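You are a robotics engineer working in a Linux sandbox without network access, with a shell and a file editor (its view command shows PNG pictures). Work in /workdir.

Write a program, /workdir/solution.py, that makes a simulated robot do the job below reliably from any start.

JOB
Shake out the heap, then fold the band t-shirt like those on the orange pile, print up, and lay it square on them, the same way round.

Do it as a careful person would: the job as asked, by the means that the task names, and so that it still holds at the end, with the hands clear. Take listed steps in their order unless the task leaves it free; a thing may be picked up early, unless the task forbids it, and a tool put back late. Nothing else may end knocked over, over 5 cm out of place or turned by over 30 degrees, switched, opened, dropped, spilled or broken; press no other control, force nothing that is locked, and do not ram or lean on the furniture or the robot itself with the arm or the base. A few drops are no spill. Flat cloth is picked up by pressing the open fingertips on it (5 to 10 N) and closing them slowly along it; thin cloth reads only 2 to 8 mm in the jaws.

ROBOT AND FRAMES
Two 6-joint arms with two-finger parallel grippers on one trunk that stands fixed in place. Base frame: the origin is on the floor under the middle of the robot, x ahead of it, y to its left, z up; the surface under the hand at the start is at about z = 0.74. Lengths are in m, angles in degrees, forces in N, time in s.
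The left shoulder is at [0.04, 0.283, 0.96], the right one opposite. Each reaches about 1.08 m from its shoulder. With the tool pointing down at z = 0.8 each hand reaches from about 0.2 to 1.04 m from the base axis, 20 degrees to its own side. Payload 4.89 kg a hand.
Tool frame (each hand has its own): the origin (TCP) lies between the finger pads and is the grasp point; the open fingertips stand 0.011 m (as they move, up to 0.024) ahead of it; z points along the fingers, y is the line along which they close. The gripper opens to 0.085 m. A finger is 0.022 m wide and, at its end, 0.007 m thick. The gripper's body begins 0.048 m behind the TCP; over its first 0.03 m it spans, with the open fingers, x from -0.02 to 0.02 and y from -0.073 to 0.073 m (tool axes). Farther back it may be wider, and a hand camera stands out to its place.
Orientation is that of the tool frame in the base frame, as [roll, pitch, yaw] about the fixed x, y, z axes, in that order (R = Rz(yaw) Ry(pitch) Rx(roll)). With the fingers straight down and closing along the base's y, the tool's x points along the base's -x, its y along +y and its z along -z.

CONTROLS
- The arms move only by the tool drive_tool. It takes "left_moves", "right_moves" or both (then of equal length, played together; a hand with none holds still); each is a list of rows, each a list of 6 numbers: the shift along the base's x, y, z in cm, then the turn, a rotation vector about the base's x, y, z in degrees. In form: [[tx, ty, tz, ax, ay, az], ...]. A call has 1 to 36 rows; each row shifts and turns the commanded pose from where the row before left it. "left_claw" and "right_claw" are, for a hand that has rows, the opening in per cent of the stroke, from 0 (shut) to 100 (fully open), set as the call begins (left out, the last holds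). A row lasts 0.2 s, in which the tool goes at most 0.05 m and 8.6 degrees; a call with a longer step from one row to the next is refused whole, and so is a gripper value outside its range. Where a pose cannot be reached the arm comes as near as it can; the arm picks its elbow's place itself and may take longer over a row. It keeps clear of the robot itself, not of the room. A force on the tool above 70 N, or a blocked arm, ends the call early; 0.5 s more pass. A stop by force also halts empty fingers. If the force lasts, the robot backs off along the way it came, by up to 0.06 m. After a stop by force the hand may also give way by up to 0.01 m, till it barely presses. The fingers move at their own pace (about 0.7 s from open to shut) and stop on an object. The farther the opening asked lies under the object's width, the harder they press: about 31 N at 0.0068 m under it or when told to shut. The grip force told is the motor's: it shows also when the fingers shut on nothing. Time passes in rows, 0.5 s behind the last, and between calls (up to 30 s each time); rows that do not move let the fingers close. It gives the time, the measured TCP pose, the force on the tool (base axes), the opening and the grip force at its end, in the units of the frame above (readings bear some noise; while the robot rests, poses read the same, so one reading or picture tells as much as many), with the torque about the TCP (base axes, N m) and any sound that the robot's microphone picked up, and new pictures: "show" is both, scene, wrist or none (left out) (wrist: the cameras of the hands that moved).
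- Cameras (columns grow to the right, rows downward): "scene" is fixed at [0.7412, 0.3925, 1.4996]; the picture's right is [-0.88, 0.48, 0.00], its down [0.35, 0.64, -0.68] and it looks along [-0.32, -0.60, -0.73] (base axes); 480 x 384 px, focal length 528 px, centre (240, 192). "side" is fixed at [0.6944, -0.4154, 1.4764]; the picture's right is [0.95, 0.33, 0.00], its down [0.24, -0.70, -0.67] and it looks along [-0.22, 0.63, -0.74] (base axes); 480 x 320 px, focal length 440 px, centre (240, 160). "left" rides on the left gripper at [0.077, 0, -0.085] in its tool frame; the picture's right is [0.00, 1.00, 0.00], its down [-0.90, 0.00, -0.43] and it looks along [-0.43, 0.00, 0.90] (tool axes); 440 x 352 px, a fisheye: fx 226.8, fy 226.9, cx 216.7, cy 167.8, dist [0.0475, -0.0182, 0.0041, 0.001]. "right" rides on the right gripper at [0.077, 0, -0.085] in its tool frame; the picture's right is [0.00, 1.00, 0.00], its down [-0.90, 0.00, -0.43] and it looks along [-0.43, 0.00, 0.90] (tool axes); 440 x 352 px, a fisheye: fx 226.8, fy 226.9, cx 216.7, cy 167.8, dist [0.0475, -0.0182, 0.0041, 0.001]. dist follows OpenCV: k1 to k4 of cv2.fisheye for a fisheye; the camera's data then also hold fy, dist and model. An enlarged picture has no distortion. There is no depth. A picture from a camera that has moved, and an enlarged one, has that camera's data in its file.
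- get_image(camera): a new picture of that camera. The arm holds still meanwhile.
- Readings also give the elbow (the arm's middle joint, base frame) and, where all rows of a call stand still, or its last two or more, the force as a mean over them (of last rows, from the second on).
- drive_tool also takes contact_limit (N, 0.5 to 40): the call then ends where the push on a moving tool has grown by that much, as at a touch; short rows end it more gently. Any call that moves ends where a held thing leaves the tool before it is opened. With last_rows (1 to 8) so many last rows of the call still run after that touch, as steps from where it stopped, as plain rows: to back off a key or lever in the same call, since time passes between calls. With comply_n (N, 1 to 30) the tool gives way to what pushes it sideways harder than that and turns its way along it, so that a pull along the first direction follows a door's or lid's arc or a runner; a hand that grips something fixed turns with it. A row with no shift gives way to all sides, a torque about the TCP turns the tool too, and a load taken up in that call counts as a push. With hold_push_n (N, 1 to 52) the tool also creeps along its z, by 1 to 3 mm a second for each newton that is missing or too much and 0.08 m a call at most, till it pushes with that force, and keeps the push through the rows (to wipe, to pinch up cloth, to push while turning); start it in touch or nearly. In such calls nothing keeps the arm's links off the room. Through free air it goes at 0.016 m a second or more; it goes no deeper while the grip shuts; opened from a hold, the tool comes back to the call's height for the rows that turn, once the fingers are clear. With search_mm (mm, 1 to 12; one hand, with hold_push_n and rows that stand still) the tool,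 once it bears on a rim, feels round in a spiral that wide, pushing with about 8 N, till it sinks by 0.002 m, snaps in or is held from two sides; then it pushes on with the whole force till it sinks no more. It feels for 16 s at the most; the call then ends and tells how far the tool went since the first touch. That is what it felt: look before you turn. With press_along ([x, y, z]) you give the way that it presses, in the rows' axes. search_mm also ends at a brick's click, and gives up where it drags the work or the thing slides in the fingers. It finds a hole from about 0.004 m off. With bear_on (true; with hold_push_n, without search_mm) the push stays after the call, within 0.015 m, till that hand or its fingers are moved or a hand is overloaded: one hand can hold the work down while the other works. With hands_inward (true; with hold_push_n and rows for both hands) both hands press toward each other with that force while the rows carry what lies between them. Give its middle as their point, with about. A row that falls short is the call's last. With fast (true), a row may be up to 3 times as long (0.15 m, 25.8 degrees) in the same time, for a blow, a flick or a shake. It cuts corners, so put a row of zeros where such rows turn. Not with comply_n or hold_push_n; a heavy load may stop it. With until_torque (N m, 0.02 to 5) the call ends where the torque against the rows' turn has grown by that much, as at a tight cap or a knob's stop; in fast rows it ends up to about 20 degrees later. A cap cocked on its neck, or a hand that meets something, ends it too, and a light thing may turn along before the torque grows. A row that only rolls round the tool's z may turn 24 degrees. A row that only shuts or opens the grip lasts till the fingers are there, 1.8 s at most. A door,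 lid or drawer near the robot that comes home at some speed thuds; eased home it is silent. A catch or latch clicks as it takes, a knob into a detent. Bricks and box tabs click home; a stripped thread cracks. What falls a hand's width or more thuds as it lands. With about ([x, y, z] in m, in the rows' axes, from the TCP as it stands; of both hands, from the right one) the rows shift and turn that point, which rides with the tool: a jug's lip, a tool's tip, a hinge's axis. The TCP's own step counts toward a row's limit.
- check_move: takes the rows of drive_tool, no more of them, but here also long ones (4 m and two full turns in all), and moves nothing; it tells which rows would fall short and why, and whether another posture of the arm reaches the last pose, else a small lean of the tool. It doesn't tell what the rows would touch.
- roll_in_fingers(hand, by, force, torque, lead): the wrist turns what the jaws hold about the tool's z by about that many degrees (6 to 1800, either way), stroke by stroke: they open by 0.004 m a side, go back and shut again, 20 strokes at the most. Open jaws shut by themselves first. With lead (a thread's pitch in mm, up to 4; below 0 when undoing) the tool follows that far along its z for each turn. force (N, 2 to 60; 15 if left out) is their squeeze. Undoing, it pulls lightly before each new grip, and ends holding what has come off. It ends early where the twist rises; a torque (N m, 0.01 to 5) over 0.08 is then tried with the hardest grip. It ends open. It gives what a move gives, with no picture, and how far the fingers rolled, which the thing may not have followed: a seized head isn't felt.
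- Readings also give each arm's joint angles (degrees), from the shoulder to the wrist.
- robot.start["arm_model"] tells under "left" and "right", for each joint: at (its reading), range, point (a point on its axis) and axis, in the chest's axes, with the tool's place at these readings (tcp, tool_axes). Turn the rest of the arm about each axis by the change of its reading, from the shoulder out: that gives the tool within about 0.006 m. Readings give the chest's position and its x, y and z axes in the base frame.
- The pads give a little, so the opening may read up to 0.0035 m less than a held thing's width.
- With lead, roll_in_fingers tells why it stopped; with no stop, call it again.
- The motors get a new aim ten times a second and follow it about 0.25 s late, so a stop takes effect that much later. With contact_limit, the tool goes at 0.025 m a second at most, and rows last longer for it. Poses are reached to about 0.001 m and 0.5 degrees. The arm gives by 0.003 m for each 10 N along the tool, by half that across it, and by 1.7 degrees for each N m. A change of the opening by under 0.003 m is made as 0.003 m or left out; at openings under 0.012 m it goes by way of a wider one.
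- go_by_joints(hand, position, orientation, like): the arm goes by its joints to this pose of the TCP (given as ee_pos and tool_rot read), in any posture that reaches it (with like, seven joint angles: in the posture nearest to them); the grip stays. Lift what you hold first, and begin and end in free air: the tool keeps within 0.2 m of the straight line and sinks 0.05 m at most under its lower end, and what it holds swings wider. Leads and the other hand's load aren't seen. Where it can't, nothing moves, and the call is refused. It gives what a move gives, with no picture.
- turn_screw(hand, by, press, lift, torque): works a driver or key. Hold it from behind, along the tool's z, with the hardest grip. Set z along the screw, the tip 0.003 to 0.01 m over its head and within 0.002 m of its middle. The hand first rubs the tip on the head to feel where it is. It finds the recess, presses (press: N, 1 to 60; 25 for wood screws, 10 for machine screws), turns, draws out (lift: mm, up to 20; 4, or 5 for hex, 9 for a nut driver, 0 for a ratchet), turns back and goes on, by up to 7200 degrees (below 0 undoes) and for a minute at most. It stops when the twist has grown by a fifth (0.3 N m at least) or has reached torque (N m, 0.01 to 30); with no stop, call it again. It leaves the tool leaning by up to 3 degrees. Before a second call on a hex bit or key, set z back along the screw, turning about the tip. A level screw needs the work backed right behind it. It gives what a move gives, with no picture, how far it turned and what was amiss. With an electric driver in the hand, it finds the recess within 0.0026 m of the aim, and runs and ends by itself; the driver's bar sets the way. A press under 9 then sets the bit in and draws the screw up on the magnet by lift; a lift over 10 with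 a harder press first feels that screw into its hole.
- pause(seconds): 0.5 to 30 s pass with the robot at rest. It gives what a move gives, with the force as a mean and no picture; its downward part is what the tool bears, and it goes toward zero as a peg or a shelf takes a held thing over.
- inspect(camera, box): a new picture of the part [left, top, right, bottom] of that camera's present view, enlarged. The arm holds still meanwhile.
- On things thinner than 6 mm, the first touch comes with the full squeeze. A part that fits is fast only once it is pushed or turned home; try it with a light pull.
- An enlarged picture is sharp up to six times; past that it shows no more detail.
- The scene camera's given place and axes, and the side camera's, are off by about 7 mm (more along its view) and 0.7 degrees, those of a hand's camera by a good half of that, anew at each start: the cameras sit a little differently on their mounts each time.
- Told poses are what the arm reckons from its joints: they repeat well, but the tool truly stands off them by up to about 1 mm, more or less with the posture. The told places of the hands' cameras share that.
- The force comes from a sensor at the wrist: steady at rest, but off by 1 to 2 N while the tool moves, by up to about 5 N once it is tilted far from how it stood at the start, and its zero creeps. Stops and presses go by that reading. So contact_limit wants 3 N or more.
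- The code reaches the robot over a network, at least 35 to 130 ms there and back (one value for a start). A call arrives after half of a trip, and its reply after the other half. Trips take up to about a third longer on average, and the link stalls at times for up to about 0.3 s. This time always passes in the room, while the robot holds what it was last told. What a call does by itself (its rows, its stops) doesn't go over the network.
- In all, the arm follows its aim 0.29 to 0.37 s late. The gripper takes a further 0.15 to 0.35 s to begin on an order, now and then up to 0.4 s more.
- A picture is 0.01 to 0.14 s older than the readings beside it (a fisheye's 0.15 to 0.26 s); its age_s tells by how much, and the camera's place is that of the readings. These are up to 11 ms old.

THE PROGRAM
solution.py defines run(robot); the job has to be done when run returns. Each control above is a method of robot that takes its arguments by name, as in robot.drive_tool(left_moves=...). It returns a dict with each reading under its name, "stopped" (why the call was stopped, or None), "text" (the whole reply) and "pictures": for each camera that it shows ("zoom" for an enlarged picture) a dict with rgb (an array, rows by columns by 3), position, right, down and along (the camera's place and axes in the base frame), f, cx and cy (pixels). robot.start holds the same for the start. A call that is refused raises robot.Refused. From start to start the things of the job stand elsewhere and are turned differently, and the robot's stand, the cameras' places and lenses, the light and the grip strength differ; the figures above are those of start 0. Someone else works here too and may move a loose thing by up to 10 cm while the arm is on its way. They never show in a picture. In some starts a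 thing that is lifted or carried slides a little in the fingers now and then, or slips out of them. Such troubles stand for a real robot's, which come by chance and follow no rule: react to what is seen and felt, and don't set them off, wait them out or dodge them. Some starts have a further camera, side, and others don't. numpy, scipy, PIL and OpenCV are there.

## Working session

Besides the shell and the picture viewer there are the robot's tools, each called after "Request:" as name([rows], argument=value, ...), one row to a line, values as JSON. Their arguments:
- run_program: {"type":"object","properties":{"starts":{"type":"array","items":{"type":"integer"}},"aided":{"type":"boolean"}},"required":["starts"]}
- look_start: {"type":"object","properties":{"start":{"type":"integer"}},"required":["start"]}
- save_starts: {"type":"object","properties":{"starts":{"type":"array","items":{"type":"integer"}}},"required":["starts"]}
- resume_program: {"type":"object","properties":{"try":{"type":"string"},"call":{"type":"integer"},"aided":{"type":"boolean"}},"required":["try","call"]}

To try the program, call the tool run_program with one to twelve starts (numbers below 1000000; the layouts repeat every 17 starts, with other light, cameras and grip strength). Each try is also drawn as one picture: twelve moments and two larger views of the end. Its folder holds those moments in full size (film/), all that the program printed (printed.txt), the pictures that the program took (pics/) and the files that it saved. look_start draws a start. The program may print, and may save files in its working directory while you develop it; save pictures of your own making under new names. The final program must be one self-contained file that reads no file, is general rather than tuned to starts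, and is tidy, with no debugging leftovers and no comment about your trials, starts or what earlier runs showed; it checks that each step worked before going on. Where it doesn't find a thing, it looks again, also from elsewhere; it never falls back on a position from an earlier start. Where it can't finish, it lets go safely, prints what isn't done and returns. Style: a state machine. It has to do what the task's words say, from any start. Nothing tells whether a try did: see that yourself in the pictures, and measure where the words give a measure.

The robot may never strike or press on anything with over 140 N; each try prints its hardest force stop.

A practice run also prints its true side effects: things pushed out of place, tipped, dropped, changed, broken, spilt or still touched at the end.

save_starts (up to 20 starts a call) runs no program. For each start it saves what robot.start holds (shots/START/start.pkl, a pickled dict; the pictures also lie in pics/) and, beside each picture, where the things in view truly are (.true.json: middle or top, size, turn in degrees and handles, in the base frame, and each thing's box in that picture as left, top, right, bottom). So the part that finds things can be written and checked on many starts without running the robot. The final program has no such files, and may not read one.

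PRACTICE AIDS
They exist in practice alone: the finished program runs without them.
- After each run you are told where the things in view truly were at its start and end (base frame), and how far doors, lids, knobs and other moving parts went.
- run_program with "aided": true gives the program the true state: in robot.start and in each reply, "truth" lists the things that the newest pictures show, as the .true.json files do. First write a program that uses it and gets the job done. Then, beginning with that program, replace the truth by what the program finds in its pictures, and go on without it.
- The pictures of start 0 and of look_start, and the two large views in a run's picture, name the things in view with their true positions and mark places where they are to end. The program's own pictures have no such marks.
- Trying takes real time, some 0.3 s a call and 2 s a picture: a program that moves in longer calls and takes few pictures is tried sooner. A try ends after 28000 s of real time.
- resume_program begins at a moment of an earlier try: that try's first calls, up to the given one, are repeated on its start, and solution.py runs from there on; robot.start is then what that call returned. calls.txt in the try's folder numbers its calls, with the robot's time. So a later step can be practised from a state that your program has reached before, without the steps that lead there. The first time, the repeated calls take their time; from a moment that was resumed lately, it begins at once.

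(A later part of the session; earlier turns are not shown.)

```bash
cd /workdir; cat src/d_job.py
```

```text
# ---------------------------------------------------------------- the job

TIP_INSET = 0.045
SHOULDER_GRIP = 0.163
FAR_FOLD = 0.41
STRIP_LENGTH = 0.668
OVERLAP = 0.021
HEM_AND_LABEL = 0.43
SLEEVE_ALLOWANCE = 0.012
ROLL = 0.13
BITE = 0.014
OPEN_BITE = 0.014
LET_CLAW = 30
LET_Z = 0.764
TABLE_FRONT = -0.25
PARK = np.array([0.45, -0.62, 1.12, 0., 0.])


def arc(start, end, rise, z_start, z_end):
    """Points of a flattened half circle from one place on the table to another."""
    radius = np.linalg.norm(end - start) / 2
    angles = np.radians([30, 60, 90, 120, 150, 168, 180])
    shares = (1 - np.cos(angles)) / 2
    return [np.r_[start + s * (end - start), z_start + s * (z_end - z_start) + rise * radius * math.sin(a)]
            for s, a in zip(shares, angles)]


def shortening(height):
    """How much nearer the ends of the cloth come along the table when one of them is dragged at a height."""
    return 1.05 * height ** 1.55


class Job:
    """Each state is a method that does one step and gives the next state."""

    width = 0.268
    length = 0.345

    def __init__(self, robot):
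        self.robot = robot
        self.arms = Arms(robot)
        self.table = self.work = self.pile = self.home = self.pack = None
        self.picture = self.view = self.outline = self.shirt = self.grip = None
        self.rounds = 0

    # -- helpers

    def see_shirt(self, picture, near, z=TABLE_Z + 0.005):
        self.picture, self.view = picture, View(picture, near, z=z)
        outlines = self.view.outlines(without=self.pile.corners(0.025))
        if not outlines:
            raise Trouble('the shirt is not in sight')
        self.outline = max(outlines, key=lambda o: cv2.pointPolygonTest(np.float32(o), tuple(map(float, near)), True))
        self.shirt = centroid(self.outline)

    def print_shows(self):
        return len(self.view.label(self.outline)) * CELL ** 2 > 0.0006

    def look(self, point, height=1.3, z=TABLE_Z + 0.005):
        """Raise the empty hands, and look at the shirt with the right one and at the pile with the left one."""
        goals = {'left': look_pose('left', self.pile.origin, 1.17, self.work.angle),
                 'right': look_pose('right', point, height, self.work.angle)}
        paths = {}
        for hand, goal in goals.items():
            pose = self.arms.pose[hand]
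            paths[hand] = [np.r_[pose[:2], max(pose[2], 0.9)], goal]
        pictures = self.arms.move(0.55, rest=1, claw=100, look=True, **paths)
        view = View(pictures['left'], self.pile.origin, 0.4, PILE_Z - 0.004)
        self.pile = find_pile(view, self.pile.origin, self.pack and self.pack.corners(0.015)) or self.pile
        self.see_shirt(pictures['right'], point, z)

    def tauten(self, most):
        """Part the hands till the cloth pulls. Gives their places along the table for a light tension."""
        arms, work = self.arms, self.work
        more = (most - arms.span()) / 2
        if more > 0:
            arms.move(contact_limit=3.5, **{hand: [arms.pose[hand][:2] + SIDE[hand] * more * work.left] for hand in HANDS})
        return [work.local(arms.pose[hand][:2])[1] - 0.007 * SIDE[hand] for hand in HANDS]

    def pinch_end(self, points, angle, skew, z):
        """Pinch the corners of the cloth's end that faces `angle`, the left hand reaching past the right one."""
        poses = {'left': pinch_pose('left', points['left'], angle - 90 - skew, 0, z),
                 'right': pinch_pose('right', points['right'], angle - 60, 30, z)}
        aside = np.r_[0.17 * unit(BASE['right'][:2] - points['right']), 0.14, 0, 0]
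        self.arms.move(0.45, claw=PINCH_CLAW, left=[poses['left'] + 0.2 * RAISE], right=[poses['right'] + aside])
        self.arms.pinch(poses, self.view, self.shirt)
        return poses

    def withdraw(self, direction):
        """Loosen the fingers and stroke outward over the edge that they held, which flattens the pinched tuck."""
        arms = self.arms
        arms.release(*HANDS, claw=LET_CLAW)
        arms.move(0.12, **{hand: [arms.pose[hand][:3] + np.r_[along * direction, rise]
                                  for along, rise in ((0.024, 0), (0.045, 0.004), (0.05, 0.025))] for hand in HANDS})
        arms.move(0.5, **{hand: [arms.pose[hand] + 0.1 * RAISE] for hand in HANDS})

    def push_pile(self, goal, angle):
        """Slide the pile to a place with the open left hand, whose fingertips keep it turned to `angle`."""
        arms, pile = self.arms, self.pile
        way = unit(goal - pile.origin)
        quarter = round(wrap(heading(way) - pile.angle) / 90)
        normal = toward(pile.angle + 90 * quarter)
        behind = ((pile.width if quarter % 2 else pile.length) / 2 + 0.011) / (way @ normal) * way
        yaw, tilt = angle + 90 * quarter, 6
        if normal @ (pile.origin - BASE['left'][:2]) < 0:
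            yaw, tilt = yaw + 180, -tilt
        slip = 0.25 * left_of(normal) * (left_of(normal) @ (goal - pile.origin))
        start, end = pile.origin - behind - 0.04 * normal, goal - behind + slip
        low = TABLE_Z - 0.007  # open fingers are 0.012 shorter than shut ones
        arms.move(0.55, claw=100, left=[np.r_[arms.pose['left'][:2], max(arms.pose['left'][2], 0.93)],
                                        np.r_[start, 0.9, wrap(yaw), tilt]])
        arms.move(left=[np.r_[start, 0.76], np.r_[start + 0.01 * normal, low]])
        arms.move(0.1, left=[np.r_[point, low] for point in (pile.origin - behind, end - 0.008 * way, end, end, end - 0.02 * normal)])
        pile.origin = goal
        arms.move(0.5, left=[np.r_[end - 0.05 * normal, 0.92]])

    def return_pile(self):
        """Slide the pile back to where it stood, allowing for the turn that it took on its way here."""
        if self.home:
            home, self.home = self.home, None
            self.push_pile(home.origin, home.angle - np.clip(wrap(self.pile.angle - home.angle), -4, 4))

    # -- states

    def survey(self):
        """Find the heap, the pile and the table."""
        for left, right in (((0.55, 0.5), (0.66, -0.15)), ((0.75, 0.25), (0.55, -0.5)), ((0.45, 0.75), (0.75, 0.1))):
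            places = {'left': np.array(left), 'right': np.array(right)}
            pictures = self.arms.move(0.55, rest=1, claw=100, look=True,
                                      **{hand: [look_pose(hand, places[hand], 1.3, 0)] for hand in HANDS})
            for hand in HANDS:
                self.pile = self.pile or find_pile(View(pictures[hand], places[hand], 0.7, PILE_Z - 0.004), places[hand])
            if self.pile is None:
                continue
            try:
                self.see_shirt(pictures['right'], places['right'])
            except Trouble:
                continue
            self.work = Frame(self.shirt, self.pile.angle)
            self.look(self.shirt)
            self.table = find_table(self.view, self.outline, self.pile)
            if self.table:
                self.work = self.table
                return self.choose_tip
        raise Trouble('the heap, the pile or the table was not found')

    def assess(self):
        """Look at the shirt, and go on with the step that it is ready for."""
        self.pack = None
        self.look(self.shirt, 1.33)
        box = Box(self.outline, self.work.left)
        dbg('assess', round(box.angle, 1), round(box.length, 3), round(box.width, 3), round(box.fill, 3), self.print_shows(), zoom='right')
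        square = abs(box.width - self.width) < 0.06 and box.fill > 0.8
        if self.print_shows():
            if square and abs(box.length - self.length) < 0.07:
                return self.fetch_pile
        elif square and 0.62 < box.length < 0.75:
            return self.fold_length
        else:
            neck, misfit = fit_shape(self.view, self.outline, WHOLE_SIDE)
            dbg('flat', round(misfit, 4), neck.angle, self.work.local(neck.origin).round(3))
            if misfit < 0.0125 and neck.ahead @ self.work.left > 0.9:
                return self.fold_side
        return self.choose_tip

    def choose_tip(self):
        """Choose where to lift the shirt: at its left shoulder if that can be told, else where it sticks out most."""
        fits = {side: fit_shape(self.view, self.outline, UPPER_SIDE, side) for side in (1, -1)} if self.rounds else {}
        side = min(fits, key=lambda s: fits[s][1], default=None)
        if side and fits[side][1] < 0.008:
            neck = fits[side][0]
            wanted = -1 if self.print_shows() else 1
            point = neck.at(-0.11, 0.25 * side) if side == wanted else neck.at(-0.055, 0.095 * wanted)
            if self.view.sample(self.view.orange, point) and distance('left', point) < 1.02:
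                self.grip = point, neck.angle + 90
                return self.lift
        reached = self.outline[distance('left', self.outline) < 1.02]
        if not len(reached):
            raise Trouble('the shirt is out of reach')
        tip = reached[np.argmax(np.linalg.norm(reached - self.shirt, axis=1))]
        inward = unit(self.shirt - tip)
        self.grip = tip + TIP_INSET * inward, heading(inward)
        return self.lift

    def lift(self):
        """Lift the shirt by one point till it hangs free, and lay out its lowest end as a tail."""
        arms, work = self.arms, self.work
        self.rounds += 1
        point, yaw = self.grip
        azimuth = heading(point - BASE['left'][:2])
        arms.move(0.6, right=[PARK])
        arms.pinch({'left': pinch_pose('left', point, azimuth + wrap(2 * (yaw - azimuth)) / 2)}, self.view, self.shirt, True)
        start = work.local((0, 0))[1] - 0.06
        arms.move(0.45, rest=1, left=[np.r_[point, 1.0], work.pose(0.14, start, 1.55, -45)])
        pictures = arms.move(0.4, look=True, claw=100,
                             left=[work.pose(0.18, start + 0.12, 1.47, -55), work.pose(0.31, start + 0.6, 1.15, -90)],
                             right=[[0.5, -0.5, 1.15], work.pose(0.15, start + 0.02, 1.12, 90, -10)])
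        self.see_shirt(pictures['right'], work.at(0.2, start + 0.25))
        return self.take_tail

    def take_tail(self):
        """Take the tail's tip, spread the shirt between the hands and lay it down."""
        arms, work = self.arms, self.work
        held = arms.pose['left']
        tip = self.outline[np.argmax(np.linalg.norm(self.outline - held[:2], axis=1) * (
            work.local(self.outline)[:, 1] < work.local(held[:2])[1] - 0.2))]
        inward = unit(held[:2] - tip)
        arms.pinch({'right': pinch_pose('right', tip + 0.02 * inward, heading(inward))}, self.view, held[:2], True)
        half = (arms.span() + 0.05) / 2
        arms.move(0.4, left=[held + 0.05 * RAISE, work.pose(0.1, 0.12 + half, 1.28, -90)],
                  right=[arms.pose['right'] + 0.16 * RAISE, work.pose(0.1, 0.12 - half, 1.28, 90)])
        left, right = self.tauten(0.86)
        arms.move(0.35, left=[work.pose(*p, -90) for p in ((0.05, left, 1.2), (0.3, left, 1.0), (0.36, left - 0.07, 0.82))],
                  right=[work.pose(*p, 90) for p in ((0.05, right, 1.2), (0.32, right, 0.96), (0.43, right + 0.05, 0.78))])
        arms.release('left')
        return self.find_shoulder

    def find_shoulder(self):
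        """Go on if a shoulder lies free and the hem corner below it is held; else lift the shirt by another point."""
        arms, work = self.arms, self.work
        point = work.at(0.22, 0.15)
        pictures = arms.move(0.55, rest=1, claw=100, look=True, left=[
            np.r_[arms.pose['left'][:2] + 0.04 * work.left, 0.95], look_pose('left', point, 1.17, work.angle - 20)])
        self.see_shirt(pictures['left'], point)
        fits = {side: fit_shape(self.view, self.outline, UPPER_SIDE, side) for side in (1, -1)}
        side = min(fits, key=lambda s: fits[s][1])
        neck, misfit = fits[side]
        held = arms.pose['right'][:2]
        dbg('diag', side, round(misfit, 4), self.print_shows(), neck.angle, neck.local(held).round(3))
        if misfit < 0.008 and side == 1 and np.linalg.norm(neck.local(held) - HEM) < 0.22:
            reach = edge(neck.local(self.outline), 1, SHOULDER_GRIP, 1)
            self.grip = neck.at(reach - 0.016, SHOULDER_GRIP), wrap(neck.angle + 170)
            return self.shake
        if misfit < 0.006:
            self.grip = neck.at(-0.11, 0.25 * side), neck.angle + 90
        else:
            tip = extreme(self.outline, work.left) if self.rounds % 2 else held
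            near = self.outline[abs(np.linalg.norm(self.outline - tip, axis=1) - 0.08) < 0.02]
            self.grip = (near.mean(axis=0) if len(near) else tip), work.angle + 90
        arms.release('right')
        arms.move(0.5, right=[arms.pose['right'] + 0.15 * RAISE])
        return self.lift

    def shake(self):
        """Hold the shirt by a shoulder and the hem, shake it and lay it print down with that side folded in."""
        arms, work = self.arms, self.work
        arms.pinch({'left': pinch_pose('left', *self.grip)}, self.view, self.shirt, True)
        half = min(arms.span(), 0.57) / 2
        high = {'left': 1.29, 'right': 1.37}
        arms.move(0.4, **{hand: [np.r_[arms.pose[hand][:2], 0.96],
                                 work.pose(0.05, SIDE[hand] * half, high[hand], -90 * SIDE[hand])] for hand in HANDS})
        along = dict(zip(HANDS, self.tauten(0.65)))

        def path(hand, *places):
            return [np.r_[work.at(ahead, along[hand]), z] for ahead, z in places]

        arms.move(0.65, rest=2, **{hand: path(hand, *((a, high[hand]) for a in (0.15, 0, 0.15, 0, -0.19))) for hand in HANDS})
        far = FAR_FOLD
        arms.move(0.3, left=path('left', (-0.16, 1.25), (far - 0.04, 0.80), (far, 0.76), (far, 0.752)),
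                  right=path('right', (-0.16, 1.33), (far - 0.01, 0.86), (far + 0.045, 0.81), (far + 0.01, 0.825),
                             (far - 0.04, 0.80), (far - 0.065, 0.757)))
        arms.release(*HANDS)
        self.shirt = work.at(0.15, 0.03)
        return self.assess

    def fold_side(self):
        """Fold the near side over, by the cuff and the hem corner."""
        arms, work = self.arms, self.work
        neck = fit_shape(self.view, self.outline, UPPER_SIDE + [(-0.45, 0.25)])[0]
        shape = neck.local(self.outline)
        far = edge_line(shape, np.linspace(-0.08, -0.6, 14), -1)
        dbg('far', far(-0.08).round(3), far(-0.6).round(3))
        grips = {'left': extreme(shape, (0.1, 1)) - (0.008, 0.016),
                 'right': extreme(shape, (-1, 1)) + (0.02, -0.016)}
        grips['right'][1] -= max(0., 0.032 - self.table.local(neck.world(grips['right']))[0])
        width = {'left': self.width + SLEEVE_ALLOWANCE, 'right': self.width - 0.006}
        yaws = {'left': neck.angle - 180, 'right': neck.angle}
        arms.pinch({hand: pinch_pose(hand, neck.world(grips[hand]), yaws[hand]) for hand in HANDS}, self.view, self.shirt)
        pull = max(0.02, work.local(neck.at(-0.6, far(-0.6) + self.width))[0] - 0.05)
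        paths = {}
        for hand, (along, across) in grips.items():
            start = neck.at(along, across + pull)
            end = neck.at(along, 2 * (far(along) + width[hand]) - across + pull)
            paths[hand] = [np.r_[neck.at(along, across + 0.01), 0.755], np.r_[start, 0.76]] + arc(start, end, 0.8, 0.76, 0.758)
        arms.move(0.3, **paths)
        arms.release(*HANDS)
        self.shirt = neck.at(-0.34, pull)
        return self.assess

    def fold_length(self):
        """Roll the collar half over the hem half, so that the print comes on top and the sleeves stay inside."""
        arms = self.arms
        self.see_shirt(self.picture, self.shirt, TABLE_Z + 0.01)
        box = Box(self.outline, self.work.left)
        shape = box.local(self.outline)
        top = shape[:, 0].max()
        near, far = (edge_line(shape, np.linspace(top - 0.07, top - 0.62, 14), sign) for sign in (1, -1))
        middle = (near + far) / 2
        strip = Frame(box.at(top, middle(top)), box.angle + math.degrees(middle[1]))
        shape = strip.local(self.outline)
        dbg('widths', [(edge(shape, 0, s, 1) - edge(shape, 0, s, -1)).round(3).item() for s in (-0.06, -0.1, -0.2, -0.3, -0.4, -0.5, -0.6)])
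        starts, ends = {}, {}
        for hand in HANDS:
            across = edge(shape, 0, -0.07, -SIDE[hand]) + 0.024 * SIDE[hand]
            along = edge(shape, 1, across, 1) - BITE
            starts[hand] = strip.at(along, across)
            ends[hand] = strip.at(-STRIP_LENGTH - OVERLAP - along, across - 0.003 * SIDE[hand])

        # The strip is first drawn along itself, so far that the left hand can finish the fold.
        steps = np.arange(0.03, 0.45, 0.01)
        least, enough = (next((s for s in steps if distance('left', ends['left'] + s * strip.ahead) < reach), steps[-1])
                         for reach in (1.015, 0.96))
        room = max([0.] + [s for s in steps if distance('right', starts['right'] + s * strip.ahead) < 1.04])
        shift = np.clip(room, least, enough)
        lead = min(shift, room)
        height = next(h for h in np.arange(0.12, 0.6, 0.01) if shortening(h) - shortening(0.12) >= shift - lead)
        dbg('shift', round(shift, 3), 'lead', round(lead, 3), 'height', round(height, 2), 'strip', strip.origin.round(3), round(strip.angle, 1))
        poses = self.pinch_end(starts, strip.angle, 0, TABLE_Z + 0.001)
        paths = {}
        for hand in HANDS:
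            start, end = Frame(starts[hand], strip.angle), Frame(ends[hand] + shift * strip.ahead, strip.angle)
            paths[hand] = [np.r_[start.at(0, 0), 0.76], np.r_[start.at(0.3 * lead, 0), TABLE_Z + 0.8 * height],
                           np.r_[start.at(lead, 0), TABLE_Z + height], np.r_[start.at(lead - height, 0), TABLE_Z + ROLL],
                           np.r_[end.at(0.2, 0), TABLE_Z + ROLL, poses[hand][3] - 18 * (hand == 'left')], np.r_[end.at(0.04, 0), TABLE_Z + 0.055],
                           np.r_[end.at(0, 0), LET_Z]]
        arms.move(**paths)
        self.withdraw(-strip.ahead)
        self.shirt = strip.at(shift - 1.5 * self.length, 0)
        return self.assess

    def measure_pack(self):
        self.see_shirt(self.picture, self.shirt, TABLE_Z + 0.018)
        label = self.view.label(self.outline)
        self.pack = pack = Box(self.outline, -self.work.left)
        dbg('pack', round(pack.angle, 1), round(pack.length, 3), round(pack.width, 3), round(pack.fill, 3), (pack.local(label).mean(0) + (pack.length / 2, 0)).round(3), round(len(label) * CELL ** 2, 4))
        return pack.local(label).mean(axis=0)[0] + pack.length / 2

    def hanging(self, pile, half=0.11):
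        """The poses of the hands in which the folded shirt hangs over the near end of a pile."""
        back = -pile.length / 2 - 0.012
        return {'left': pile.pose(back, half, PILE_Z + 0.34, 70), 'right': pile.pose(back, -half, PILE_Z + 0.34, 150, 38)}

    def fetch_pile(self):
        """If both hands cannot work over the pile, slide it to where they can."""
        self.measure_pack()
        pile, pack = self.pile, self.pack
        rim = np.vstack([np.linspace(a, b, 20) for a, b in zip(pack.corners(), np.roll(pack.corners(), 1, axis=0))])

        def cost(shift):
            moved = copy.copy(pile)
            moved.origin = pile.world(shift)
            stretch = max(distance(hand, moved.at(pile.length / 2 - 0.02, 0.11 * SIDE[hand])) for hand in HANDS)
            room = clearance(self.hanging(moved))
            gap = np.max(abs(moved.local(rim)) - (pile.length / 2, pile.width / 2), axis=1).min()
            overhang = TABLE_FRONT + 0.14 - self.table.local(moved.origin)[0]
            pushed = np.any(shift)
            return (100 * (pushed and (gap < 0.045 or overhang > 0)) + 0.12 * pushed + 0.2 * np.linalg.norm(shift) + 0.2 * abs(shift).min()
                    + 30 * max(0, stretch - 1.04) + max(0, stretch - 0.96) + 30 * max(0, 0.055 - room) + max(0, 0.09 - room))

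        shifts = [size * toward(angle + slant) for size in np.arange(0.06, 0.4, 0.03)
                  for angle in (-90, 180) for slant in (0, -12, 12, -24, 24)]
        shift = min([np.zeros(2)] + shifts, key=cost)
        dbg('pile', pile.origin.round(3), round(pile.angle, 1), round(pile.length, 3), round(pile.width, 3), 'shift', shift.round(2), round(cost(shift), 3))
        if np.any(shift):
            self.arms.move(0.6, right=[PARK])
            self.home = self.home or Frame(pile.origin, pile.angle)
            self.push_pile(pile.world(shift), pile.angle)
            self.look(self.shirt, 1.25)
        return self.carry

    def carry(self):
        """Lift the folded shirt by its open end, where all layers are held, and lay it on the pile from the fold on."""
        arms = self.arms
        label = self.measure_pack()
        pile, pack = self.pile, self.pack
        dbg('pile', pile.origin.round(3), round(pile.angle, 1), round(pile.length, 3), round(pile.width, 3))
        shape = pack.local(self.outline)
        drop = min(HEM_AND_LABEL - label, label + 0.175) - OPEN_BITE
        along = drop - pack.length / 2
        sides = {hand: edge(shape, 0, along - 0.03, SIDE[hand]) - 0.028 * SIDE[hand] for hand in HANDS}
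        poses = self.pinch_end({hand: pack.at(along, sides[hand]) for hand in HANDS}, pack.angle + 180, 25, TABLE_Z + 0.002)
        turn = wrap(pile.angle - pack.angle)
        hang = self.hanging(pile)
        above = pack.at(along - 0.24, 0)
        goal = drop - 0.02 - pile.length / 2
        over = Frame((hang['left'][:2] + hang['right'][:2]) / 2, pile.angle)

        lift, lay = {}, {}
        for hand in HANDS:
            across, grip = sides[hand], poses[hand][3:]
            lift[hand] = [np.r_[pack.at(along, across), 0.775], np.r_[pack.at(along - 0.12, across), 0.95]]
            for middle, z, share in ((above, 1.1, 0.1), ((above + over.origin) / 2, 1.13, 0.6), (over.origin, hang[hand][2], 1)):
                point = Frame(middle, pack.angle + share * turn).at(0, across)
                lift[hand].append(np.r_[point, z, grip + share * (hang[hand][3:] - grip)])
            laid = (grip[0] + turn, 15 * (hand == 'right'))
            lay[hand] = [np.r_[over.at(0.01, across), PILE_Z + drop + 0.01],
                         np.r_[pile.at(goal - 0.05, across), PILE_Z + 0.07, laid], np.r_[pile.at(goal, across), PILE_Z + LET_Z - TABLE_Z - 0.003]]
        arms.move(left=lift['left'][:2], right=lift['right'][:2], look=True)
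        arms.move(0.3, rest=3, left=lift['left'][2:], right=lift['right'][2:])
        dbg('hang', scene=True)
        arms.move(0.2, **lay)
        self.withdraw(pile.ahead)
        return self.tidy

    def tidy(self):
        """Put the pile back in its place, and look at the result."""
        self.arms.move(0.6, right=[self.arms.pose['right'] + (0.12, -0.2, 0.05, 0, 0), PARK])
        self.return_pile()
        pile = self.pile
        pictures = self.arms.move(0.55, rest=1, claw=100, look=True, left=[look_pose('left', pile.origin, 1.17, pile.angle)])
        view = View(pictures['left'], pile.origin, 0.4, PILE_Z + 0.01)
        outline = view.outlines()[0]
        shape = pile.local(outline)
        label = pile.local(view.label(outline))
        dbg('final', shape.min(0).round(3), shape.max(0).round(3), label.mean(0).round(3), round(len(label) * CELL ** 2, 4), pile.origin.round(3), round(pile.angle, 1), zoom='left', say=True)
        return None

    def recover(self):
        """Set down what is held, put the pile back, and begin again from how the shirt lies."""
        arms, work = self.arms, self.work
        if len(arms.holding) == 1 and arms.pose[min(arms.holding)][2] > 0.9:
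            hand, = arms.holding
            other = HANDS[1 - HANDS.index(hand)]
            arms.move(0.5, **{other: [arms.pose[other] + 0.1 * RAISE, [0.45, 0.62 * SIDE[other], 1.2]]})
            arms.move(0.4, **{hand: [np.r_[work.at(0.15, -0.15 * SIDE[hand]), 1.5], np.r_[work.at(0.25, 0.2 * SIDE[hand]), 0.85]]})
        arms.release(*HANDS)
        self.return_pile()
        self.shirt = work.at(0.2, 0.)
        return self.assess


def run(robot):
    job = Job(robot)
    state = job.survey
    troubles = 0
    while state:
        try:
            state = state()
        except Trouble as trouble:
            dbg('TROUBLE', state.__name__, trouble, say=True)
            troubles += 1
            state = job.recover if troubles < 3 else None
        if job.rounds >= 2 and state == job.lift:
            break
```

```bash
cd /workdir; for k in 0 2 3 4 5 7 8 9 10 11 13 15 16; do echo "== $k"; grep -E '\* (diag|flat|far|widths|shift|pack|assess)' runs/013_start$k/log.txt 2>/dev/null | cut -c1-150; done; cat dev/mock2.py
```

```text
== 0
   * diag 1 0.0036 True 131.5 [-0.567  0.247]
   * assess 87.9 0.659 0.51 0.741 False
   * flat 0.008 90.5 [0.287 0.355]
   * far -0.131 -0.113
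   * assess 87.6 0.665 0.278 0.923 False
   * widths [0.271, 0.271, 0.274, 0.271, 0.271, 0.268, 0.246]
   * shift 0.12 lead 0.12 height 0.12 strip [0.647 0.282] 87.1
   * assess 91.3 0.336 0.289 0.927 True
   * pack -88.3 0.329 0.284 0.926 [ 0.136 -0.011] 0.0076
   * pack -88.8 0.333 0.287 0.917 [ 0.138 -0.012] 0.0077
   * assess 88.5 0.323 0.291 0.905 True
   * pack -91.6 0.317 0.287 0.9 [ 0.138 -0.013] 0.008
   * pack -93.4 0.322 0.288 0.896 [ 0.14 -0.01] 0.0079
== 2
   * diag 1 0.0033 True 133.0 [-0.56   0.236]
   * assess 85.8 0.672 0.516 0.759 False
   * flat 0.0068 87.5 [0.298 0.362]
   * far -0.144 -0.135
   * assess 85.7 0.668 0.263 0.928 False
   * widths [0.25, 0.253, 0.256, 0.259, 0.253, 0.249, 0.235]
   * shift 0.24 lead 0.24 height 0.12 strip [0.725 0.203] 86.2
   * assess 86.8 0.354 0.283 0.913 True
   * pack -93.4 0.348 0.277 0.913 [ 0.153 -0.031] 0.0095
   * pack -92.7 0.347 0.278 0.913 [ 0.153 -0.032] 0.0096
== 3
   * diag -1 0.0094 False -151.5 [-0.211  0.298]
   * diag 1 0.0087 False 121.5 [-0.559  0.223]
== 4
   * diag 1 0.0047 False 133.5 [-0.576  0.276]
   * assess 88.6 0.681 0.525 0.713 False
   * flat 0.0076 94.5 [0.265 0.378]
   * far -0.144 -0.117
   * assess 90.0 0.678 0.273 0.927 False
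   * widths [0.267, 0.27, 0.264, 0.264, 0.267, 0.258, 0.255]
   * shift 0.17 lead 0.17 height 0.12 strip [0.634 0.244] 89.0
   * assess 96.7 0.337 0.289 0.924 True
   * pack -83.2 0.332 0.283 0.918 [ 0.133 -0.017] 0.0085
   * pack -83.3 0.332 0.283 0.919 [ 0.133 -0.017] 0.0085
== 5
   * diag 1 0.0034 False 133.5 [-0.546  0.247]
   * assess 89.4 0.659 0.518 0.742 False
   * flat 0.0078 88.5 [0.291 0.353]
   * far -0.129 -0.13
   * assess 87.9 0.662 0.273 0.932 False
   * widths [0.27, 0.27, 0.264, 0.261, 0.261, 0.258, 0.243]
   * shift 0.31 lead 0.31 height 0.12 strip [0.694 0.148] 88.0
   * assess 93.6 0.315 0.342 0.863 True
   * assess 68.4 0.455 0.184 0.727 False
   * flat 0.0187 132.5 [0.247 0.284]
== 7
   * diag 1 0.0033 True 130.5 [-0.528  0.208]
   * assess 90.0 0.657 0.501 0.806 False
   * flat 0.0087 86.0 [0.302 0.349]
   * far -0.136 -0.165
   * assess 87.8 0.661 0.257 0.912 False
   * widths [0.231, 0.237, 0.246, 0.255, 0.243, 0.237, 0.24]
   * shift 0.03 lead 0.03 height 0.12 strip [0.654 0.399] 88.4
   * assess 95.8 0.337 0.27 0.627 False
   * flat 0.0192 -87.0 [ 0.089 -0.694]
   * assess 69.6 0.383 0.218 0.514 False
   * flat 0.0208 44.0 [0.747 0.384]
== 8
   * diag 1 0.0042 True 136.0 [-0.56   0.237]
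   * assess 91.1 0.681 0.497 0.708 False
   * flat 0.0099 94.5 [0.283 0.364]
   * far -0.114 -0.111
   * assess 91.5 0.675 0.276 0.907 False
   * widths [0.258, 0.261, 0.264, 0.27, 0.27, 0.264, 0.252]
   * shift 0.12 lead 0.12 height 0.12 strip [0.67  0.348] 91.8
   * assess 95.2 0.334 0.286 0.916 True
   * pack -85.0 0.326 0.281 0.919 [0.137 0.001] 0.009
   * pack -85.0 0.327 0.281 0.919 [0.137 0.001] 0.0089
== 9
   * diag 1 0.0032 True 133.0 [-0.554  0.235]
   * assess 99.6 0.667 0.473 0.756 False
   * flat 0.0086 96.5 [0.266 0.409]
   * far -0.091 -0.127
   * assess 95.4 0.66 0.287 0.9 False
   * widths [0.279, 0.282, 0.282, 0.279, 0.27, 0.252, 0.237]
   * shift 0.15 lead 0.15 height 0.12 strip [0.598 0.277] 97.3
   * assess 99.2 0.344 0.301 0.905 True
   * pack -80.5 0.338 0.295 0.904 [0.142 0.007] 0.0088
   * pack -80.5 0.338 0.296 0.902 [0.142 0.008] 0.0087
== 10
   * diag 1 0.0043 True 133.5 [-0.573  0.241]
   * assess 87.8 0.696 0.525 0.713 False
   * flat 0.0063 91.5 [0.285 0.367]
   * far -0.143 -0.122
   * assess 88.9 0.681 0.271 0.919 False
   * widths [0.261, 0.264, 0.267, 0.264, 0.261, 0.258, 0.246]
   * shift 0.07 lead 0.07 height 0.12 strip [0.699 0.399] 88.6
   * assess 86.2 0.351 0.295 0.914 True
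   * pack -93.7 0.345 0.29 0.909 [ 0.14  -0.021] 0.0097
   * pack -94.3 0.347 0.289 0.913 [ 0.139 -0.019] 0.0101
== 11
== 13
   * diag 1 0.0044 True 134.0 [-0.583  0.258]
   * assess 86.3 0.688 0.519 0.746 False
   * flat 0.0045 88.0 [0.293 0.38 ]
   * far -0.137 -0.126
   * assess 86.6 0.68 0.28 0.942 False
   * widths [0.268, 0.271, 0.277, 0.274, 0.271, 0.273, 0.265]
   * shift 0.03 lead 0.03 height 0.12 strip [0.658 0.421] 86.5
   * assess 92.0 0.342 0.289 0.928 True
   * pack -87.6 0.336 0.285 0.924 [ 0.138 -0.019] 0.0085
   * pack -88.2 0.337 0.283 0.927 [ 0.14  -0.018] 0.0081
== 15
   * diag 1 0.0034 True 133.5 [-0.559  0.255]
   * assess 86.5 0.68 0.521 0.73 False
   * flat 0.0059 87.5 [0.304 0.375]
   * far -0.131 -0.126
   * assess 85.7 0.669 0.268 0.937 False
   * widths [0.256, 0.262, 0.262, 0.265, 0.259, 0.256, 0.247]
   * shift 0.14 lead 0.14 height 0.12 strip [0.663 0.269] 85.9
   * assess 85.2 0.368 0.317 0.864 True
   * pack -92.5 0.357 0.311 0.874 [ 0.159 -0.028] 0.0093
   * pack -92.4 0.357 0.311 0.878 [ 0.16  -0.028] 0.0091
== 16
"""Kinematic stand-in with drawn pictures."""
import pickle, json, sys, numpy as np, cv2, math, time
from scipy.spatial.transform import Rotation
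from clr import limbs,gap
from lib1 import LAY
PILE={0:(.476,.592,-18),1:(.9,.13,-45),2:(.472,.507,1),3:(.544,.501,12),4:(.448,.536,10),5:(.485,.366,-9),6:(.55,.48,0),7:(.467,.699,-15),8:(.491,.676,-5),9:(.459,.573,17),10:(.521,.648,16),11:(.568,.542,0),12:(.453,.672,-3),13:(.466,.724,0),14:(.528,.401,0),15:(.478,.573,18),16:(.674,.418,10)}
def tf(o,a,P):
    c,s=math.cos(math.radians(a)),math.sin(math.radians(a)); return np.array(o)+np.array(P,float)@np.array([[c,s],[-s,c]])
rows,cols=np.mgrid[:352,:440]; x=(cols-216.7)/226.8; y=(rows-167.8)/226.9; td=np.hypot(x,y)+1e-9; t=td.copy(); K=[0.0475,-0.0182,0.0041,0.001]
for _ in range(8): t=td/(1+t*t*np.polyval(K[::-1],t*t))
RAY=np.dstack([np.sin(t)*x/td,np.sin(t)*y/td,np.cos(t)])
HALF=[(-0.02,0),(-.016,.045),(0,.08),(-.06,.214),(-.163,.384),(-.28,.31),(-.273,.26),(-.36,.25),(-.685,.25)]
class Mock:
    class Refused(Exception): pass
    def __init__(s,k):
        s.k=k; s.start=pickle.load(open(f'/workdir/shots/{k}/start.pkl','rb')); s.st=dict(s.start); s.st['text']=''; s.T=(LAY[k][1:],-45 if k==1 else 0); s.stage='survey'; s.job=None
    def world(s):
        f=sys._getframe(); names=[]
        while f:
            names.append(f.f_code.co_name)
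            if type(f.f_locals.get('self')).__name__=='Job': s.job=f.f_locals['self']
            f=f.f_back
        im=np.full((700,700,3),(110,90,75),np.uint8); px=lambda P:np.int32(np.round((P-[-0.4,-1.3])/0.004))
        T=lambda P:tf(*s.T,P); fill=lambda P,c:cv2.fillPoly(im,[px(P)],c); O=(200,120,40); W=(235,230,220)
        fill(T([(.59,-2),(2,-2),(2,2),(.59,2)]),(70,30,55)); fill(T([(0,0),(0,-.4),(.59,-.4),(.59,1.5),(-.25,1.5),(-.25,0)]),(140,140,145))
        rect=lambda a,b,c,d:[(a,c),(b,c),(b,d),(a,d)]; p=PILE[s.k]
        J=s.job
        if J is not None and J.home: p=(*(J.pile.origin+(0.005,0)),p[2])
        fill(tf(p[:2],p[2],rect(-.19,.19,-.15,.15)),O); fill(tf(p[:2],p[2],rect(-.07,0,-.07,.07)),W)
        if s.job is not None and s.job.table is not None and 'survey' not in names and s.k==1: T=s.job.work.world
        if s.stage=='pack':
            v=J.table.local(s.place)[1]; fill(T(rect(.05,.33,v-.175,v+.175)),O); fill(T(rect(.12,.26,v,v+.07)),W)
        elif s.stage=='strip': fill(T([(.05,-.32),(.33,-.32),(.33,.34),(.27,.365),(.11,.365),(.05,.34)]),O)
        elif s.stage=='flat': fill(T(tf((.275,.365),88,HALF+[(-.685,-.14),(-.03,-.14),(0,-.08),(-.016,-.045)])),O)
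        elif s.stage=='done': pass
        elif 'find_shoulder' in names or 'shake' in names:
            fill(T(tf((.155,.345),142,HALF+[(-.1,-.3),(0,-.08),(-.016,-.045)])),O); fill(T(tf((.155,.345),142,rect(-.22,-.16,0,.06))),W)
        elif 'take_tail' in names or ('lift' in names and s.st['left_ee_pos'][2]>1.1 and s.st['left_opening']<0.01):
            v=-LAY[s.k][2] if s.k!=1 else 0; fill(T([(.21,v+.03),(.28,v+.15),(.33,v+.5),(.22,v+.5),(.12,v+.12)]),O)
        elif 'check' not in names: fill(T([(.12,.08),(.17,-.12),(.33,-.1),(.35,.05),(.2,.07)]),O)
        return im
    def pic(s,h):
        R=Rotation.from_euler('xyz',s.st[h+'_tool_rot'],degrees=True).as_matrix(); p=np.array(s.st[h+'_ee_pos'])+R@[0.077,0,-0.085]
        A=np.array([R@v for v in ([0,1,0],[-.903,0,-.43],[-.43,0,.903])]); d=RAY@A; k=(0.745-p[2])/np.minimum(d[...,2],-1e-3)
        im=cv2.remap(s.world(),np.float32((p[0]+k*d[...,0]+0.4)/0.004),np.float32((p[1]+k*d[...,1]+1.3)/0.004),cv2.INTER_LINEAR)
        for P in ([(135,205),(170,205),(170,260),(100,352),(0,352),(0,280),(100,250)],[(305,205),(270,205),(270,260),(340,352),(440,352),(440,280),(340,250)]): cv2.fillPoly(im,[np.int32(P)],(30,30,30))
        return dict(rgb=im,position=p,right=A[0],down=A[1],along=A[2],f=226.8,fy=226.9,cx=216.7,cy=167.8,dist=K,model='fisheye')
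    def drive_tool(s,**kw):
        f=sys._getframe(); names=[]
        while f: names.append(f.f_code.co_name); f=f.f_back
        if 'release' in names:
            for a,b in (('shake','flat'),('fold_side','strip'),('fold_length','pack'),('carry','done')):
                if a in names: s.stage=b; s.place=None
        if s.stage=='pack' and s.place is None and 'assess' in names: s.place=s.job.shirt.copy()
        s.st=dict(s.st); n={len(kw[h+'_moves']) for h in ('left','right') if h+'_moves' in kw}; assert len(n)==1; n=n.pop(); assert 1<=n<=36
        p={h:np.array(s.st[h+'_ee_pos'],float) for h in ('left','right')}; R={h:Rotation.from_euler('xyz',s.st[h+'_tool_rot'],degrees=True) for h in p}
        f=3 if kw.get('fast') else 1; worst=(9,); low=9; far=0; j6=0
        for j in range(n):
            for h in p:
                if h+'_moves' not in kw: assert h+'_claw' not in kw; continue
                r=kw[h+'_moves'][j]; assert np.linalg.norm(r[:3])<=5*f and np.linalg.norm(r[3:])<=8.6*f,r
                p[h]=p[h]+np.array(r[:3])/100*(0.7 if 'contact_limit' in kw else 1); R[h]=Rotation.from_rotvec(r[3:],degrees=True)*R[h]
                low=min(low,(p[h]+R[h].apply([0.115,0,-0.09]))[2]); L=limbs(h,p[h],R[h].as_matrix()); far=max(far,np.linalg.norm(L[1][1]-L[8][1]))
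            worst=min(worst,gap(*[limbs(h,p[h],R[h].as_matrix()) for h in p]))
        for h in p:
            s.st[h+'_ee_pos']=[round(float(x),4) for x in p[h]]; s.st[h+'_tool_rot']=list(R[h].as_euler('xyz',degrees=True))
            if h+'_claw' in kw: s.st[h+'_opening']=kw[h+'_claw']*0.00085 or 0.003; s.st[h+'_finger_force']=0 if kw[h+'_claw'] else 20
        s.st['clock']=round(s.st['clock']+0.2*n+0.75,1); s.st['pictures']={h:s.pic(h) for h in p if h+'_moves' in kw} if kw.get('show','none')!='none' else {}
        s.st['stopped']='touch' if 'contact_limit' in kw else None
        s.st['text']=(f'GAP {worst[0]:.3f} {worst[1:]}' if worst[0]<0.05 else '')+(f' LOW {low:.3f}' if low<0.78 else '')+(f' FAR {far:.3f}' if far>0.808 else '')
        return s.st
    def get_image(s,camera): return dict(s.st,pictures={camera:s.pic(camera) if camera in ('left','right') else s.start['pictures'][camera]})
    def inspect(s,camera,box): return dict(s.st,pictures={})
    def pause(s,seconds): return s.st
    def check_move(s,**kw): return dict(text='ok')
if __name__=='__main__':
  for k in map(int,sys.argv[1:]):
    g={}; exec(open('/workdir/solution.py').read(),g); m=Mock(k); t=time.time(); g['run'](m); g['LOG'].close(); print(k,'clock',m.st['clock'],'cpu',round(time.time()-t,1))
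    for l in open('log.txt'):
        if any(w in l for w in ('GAP','LOW','FAR ')): print('   ',l[:34].strip(),'...',l[l.rindex('ff '):].strip())
        elif any(w in l for w in ('shift','TROUBLE')): print('   ',l.strip())
```

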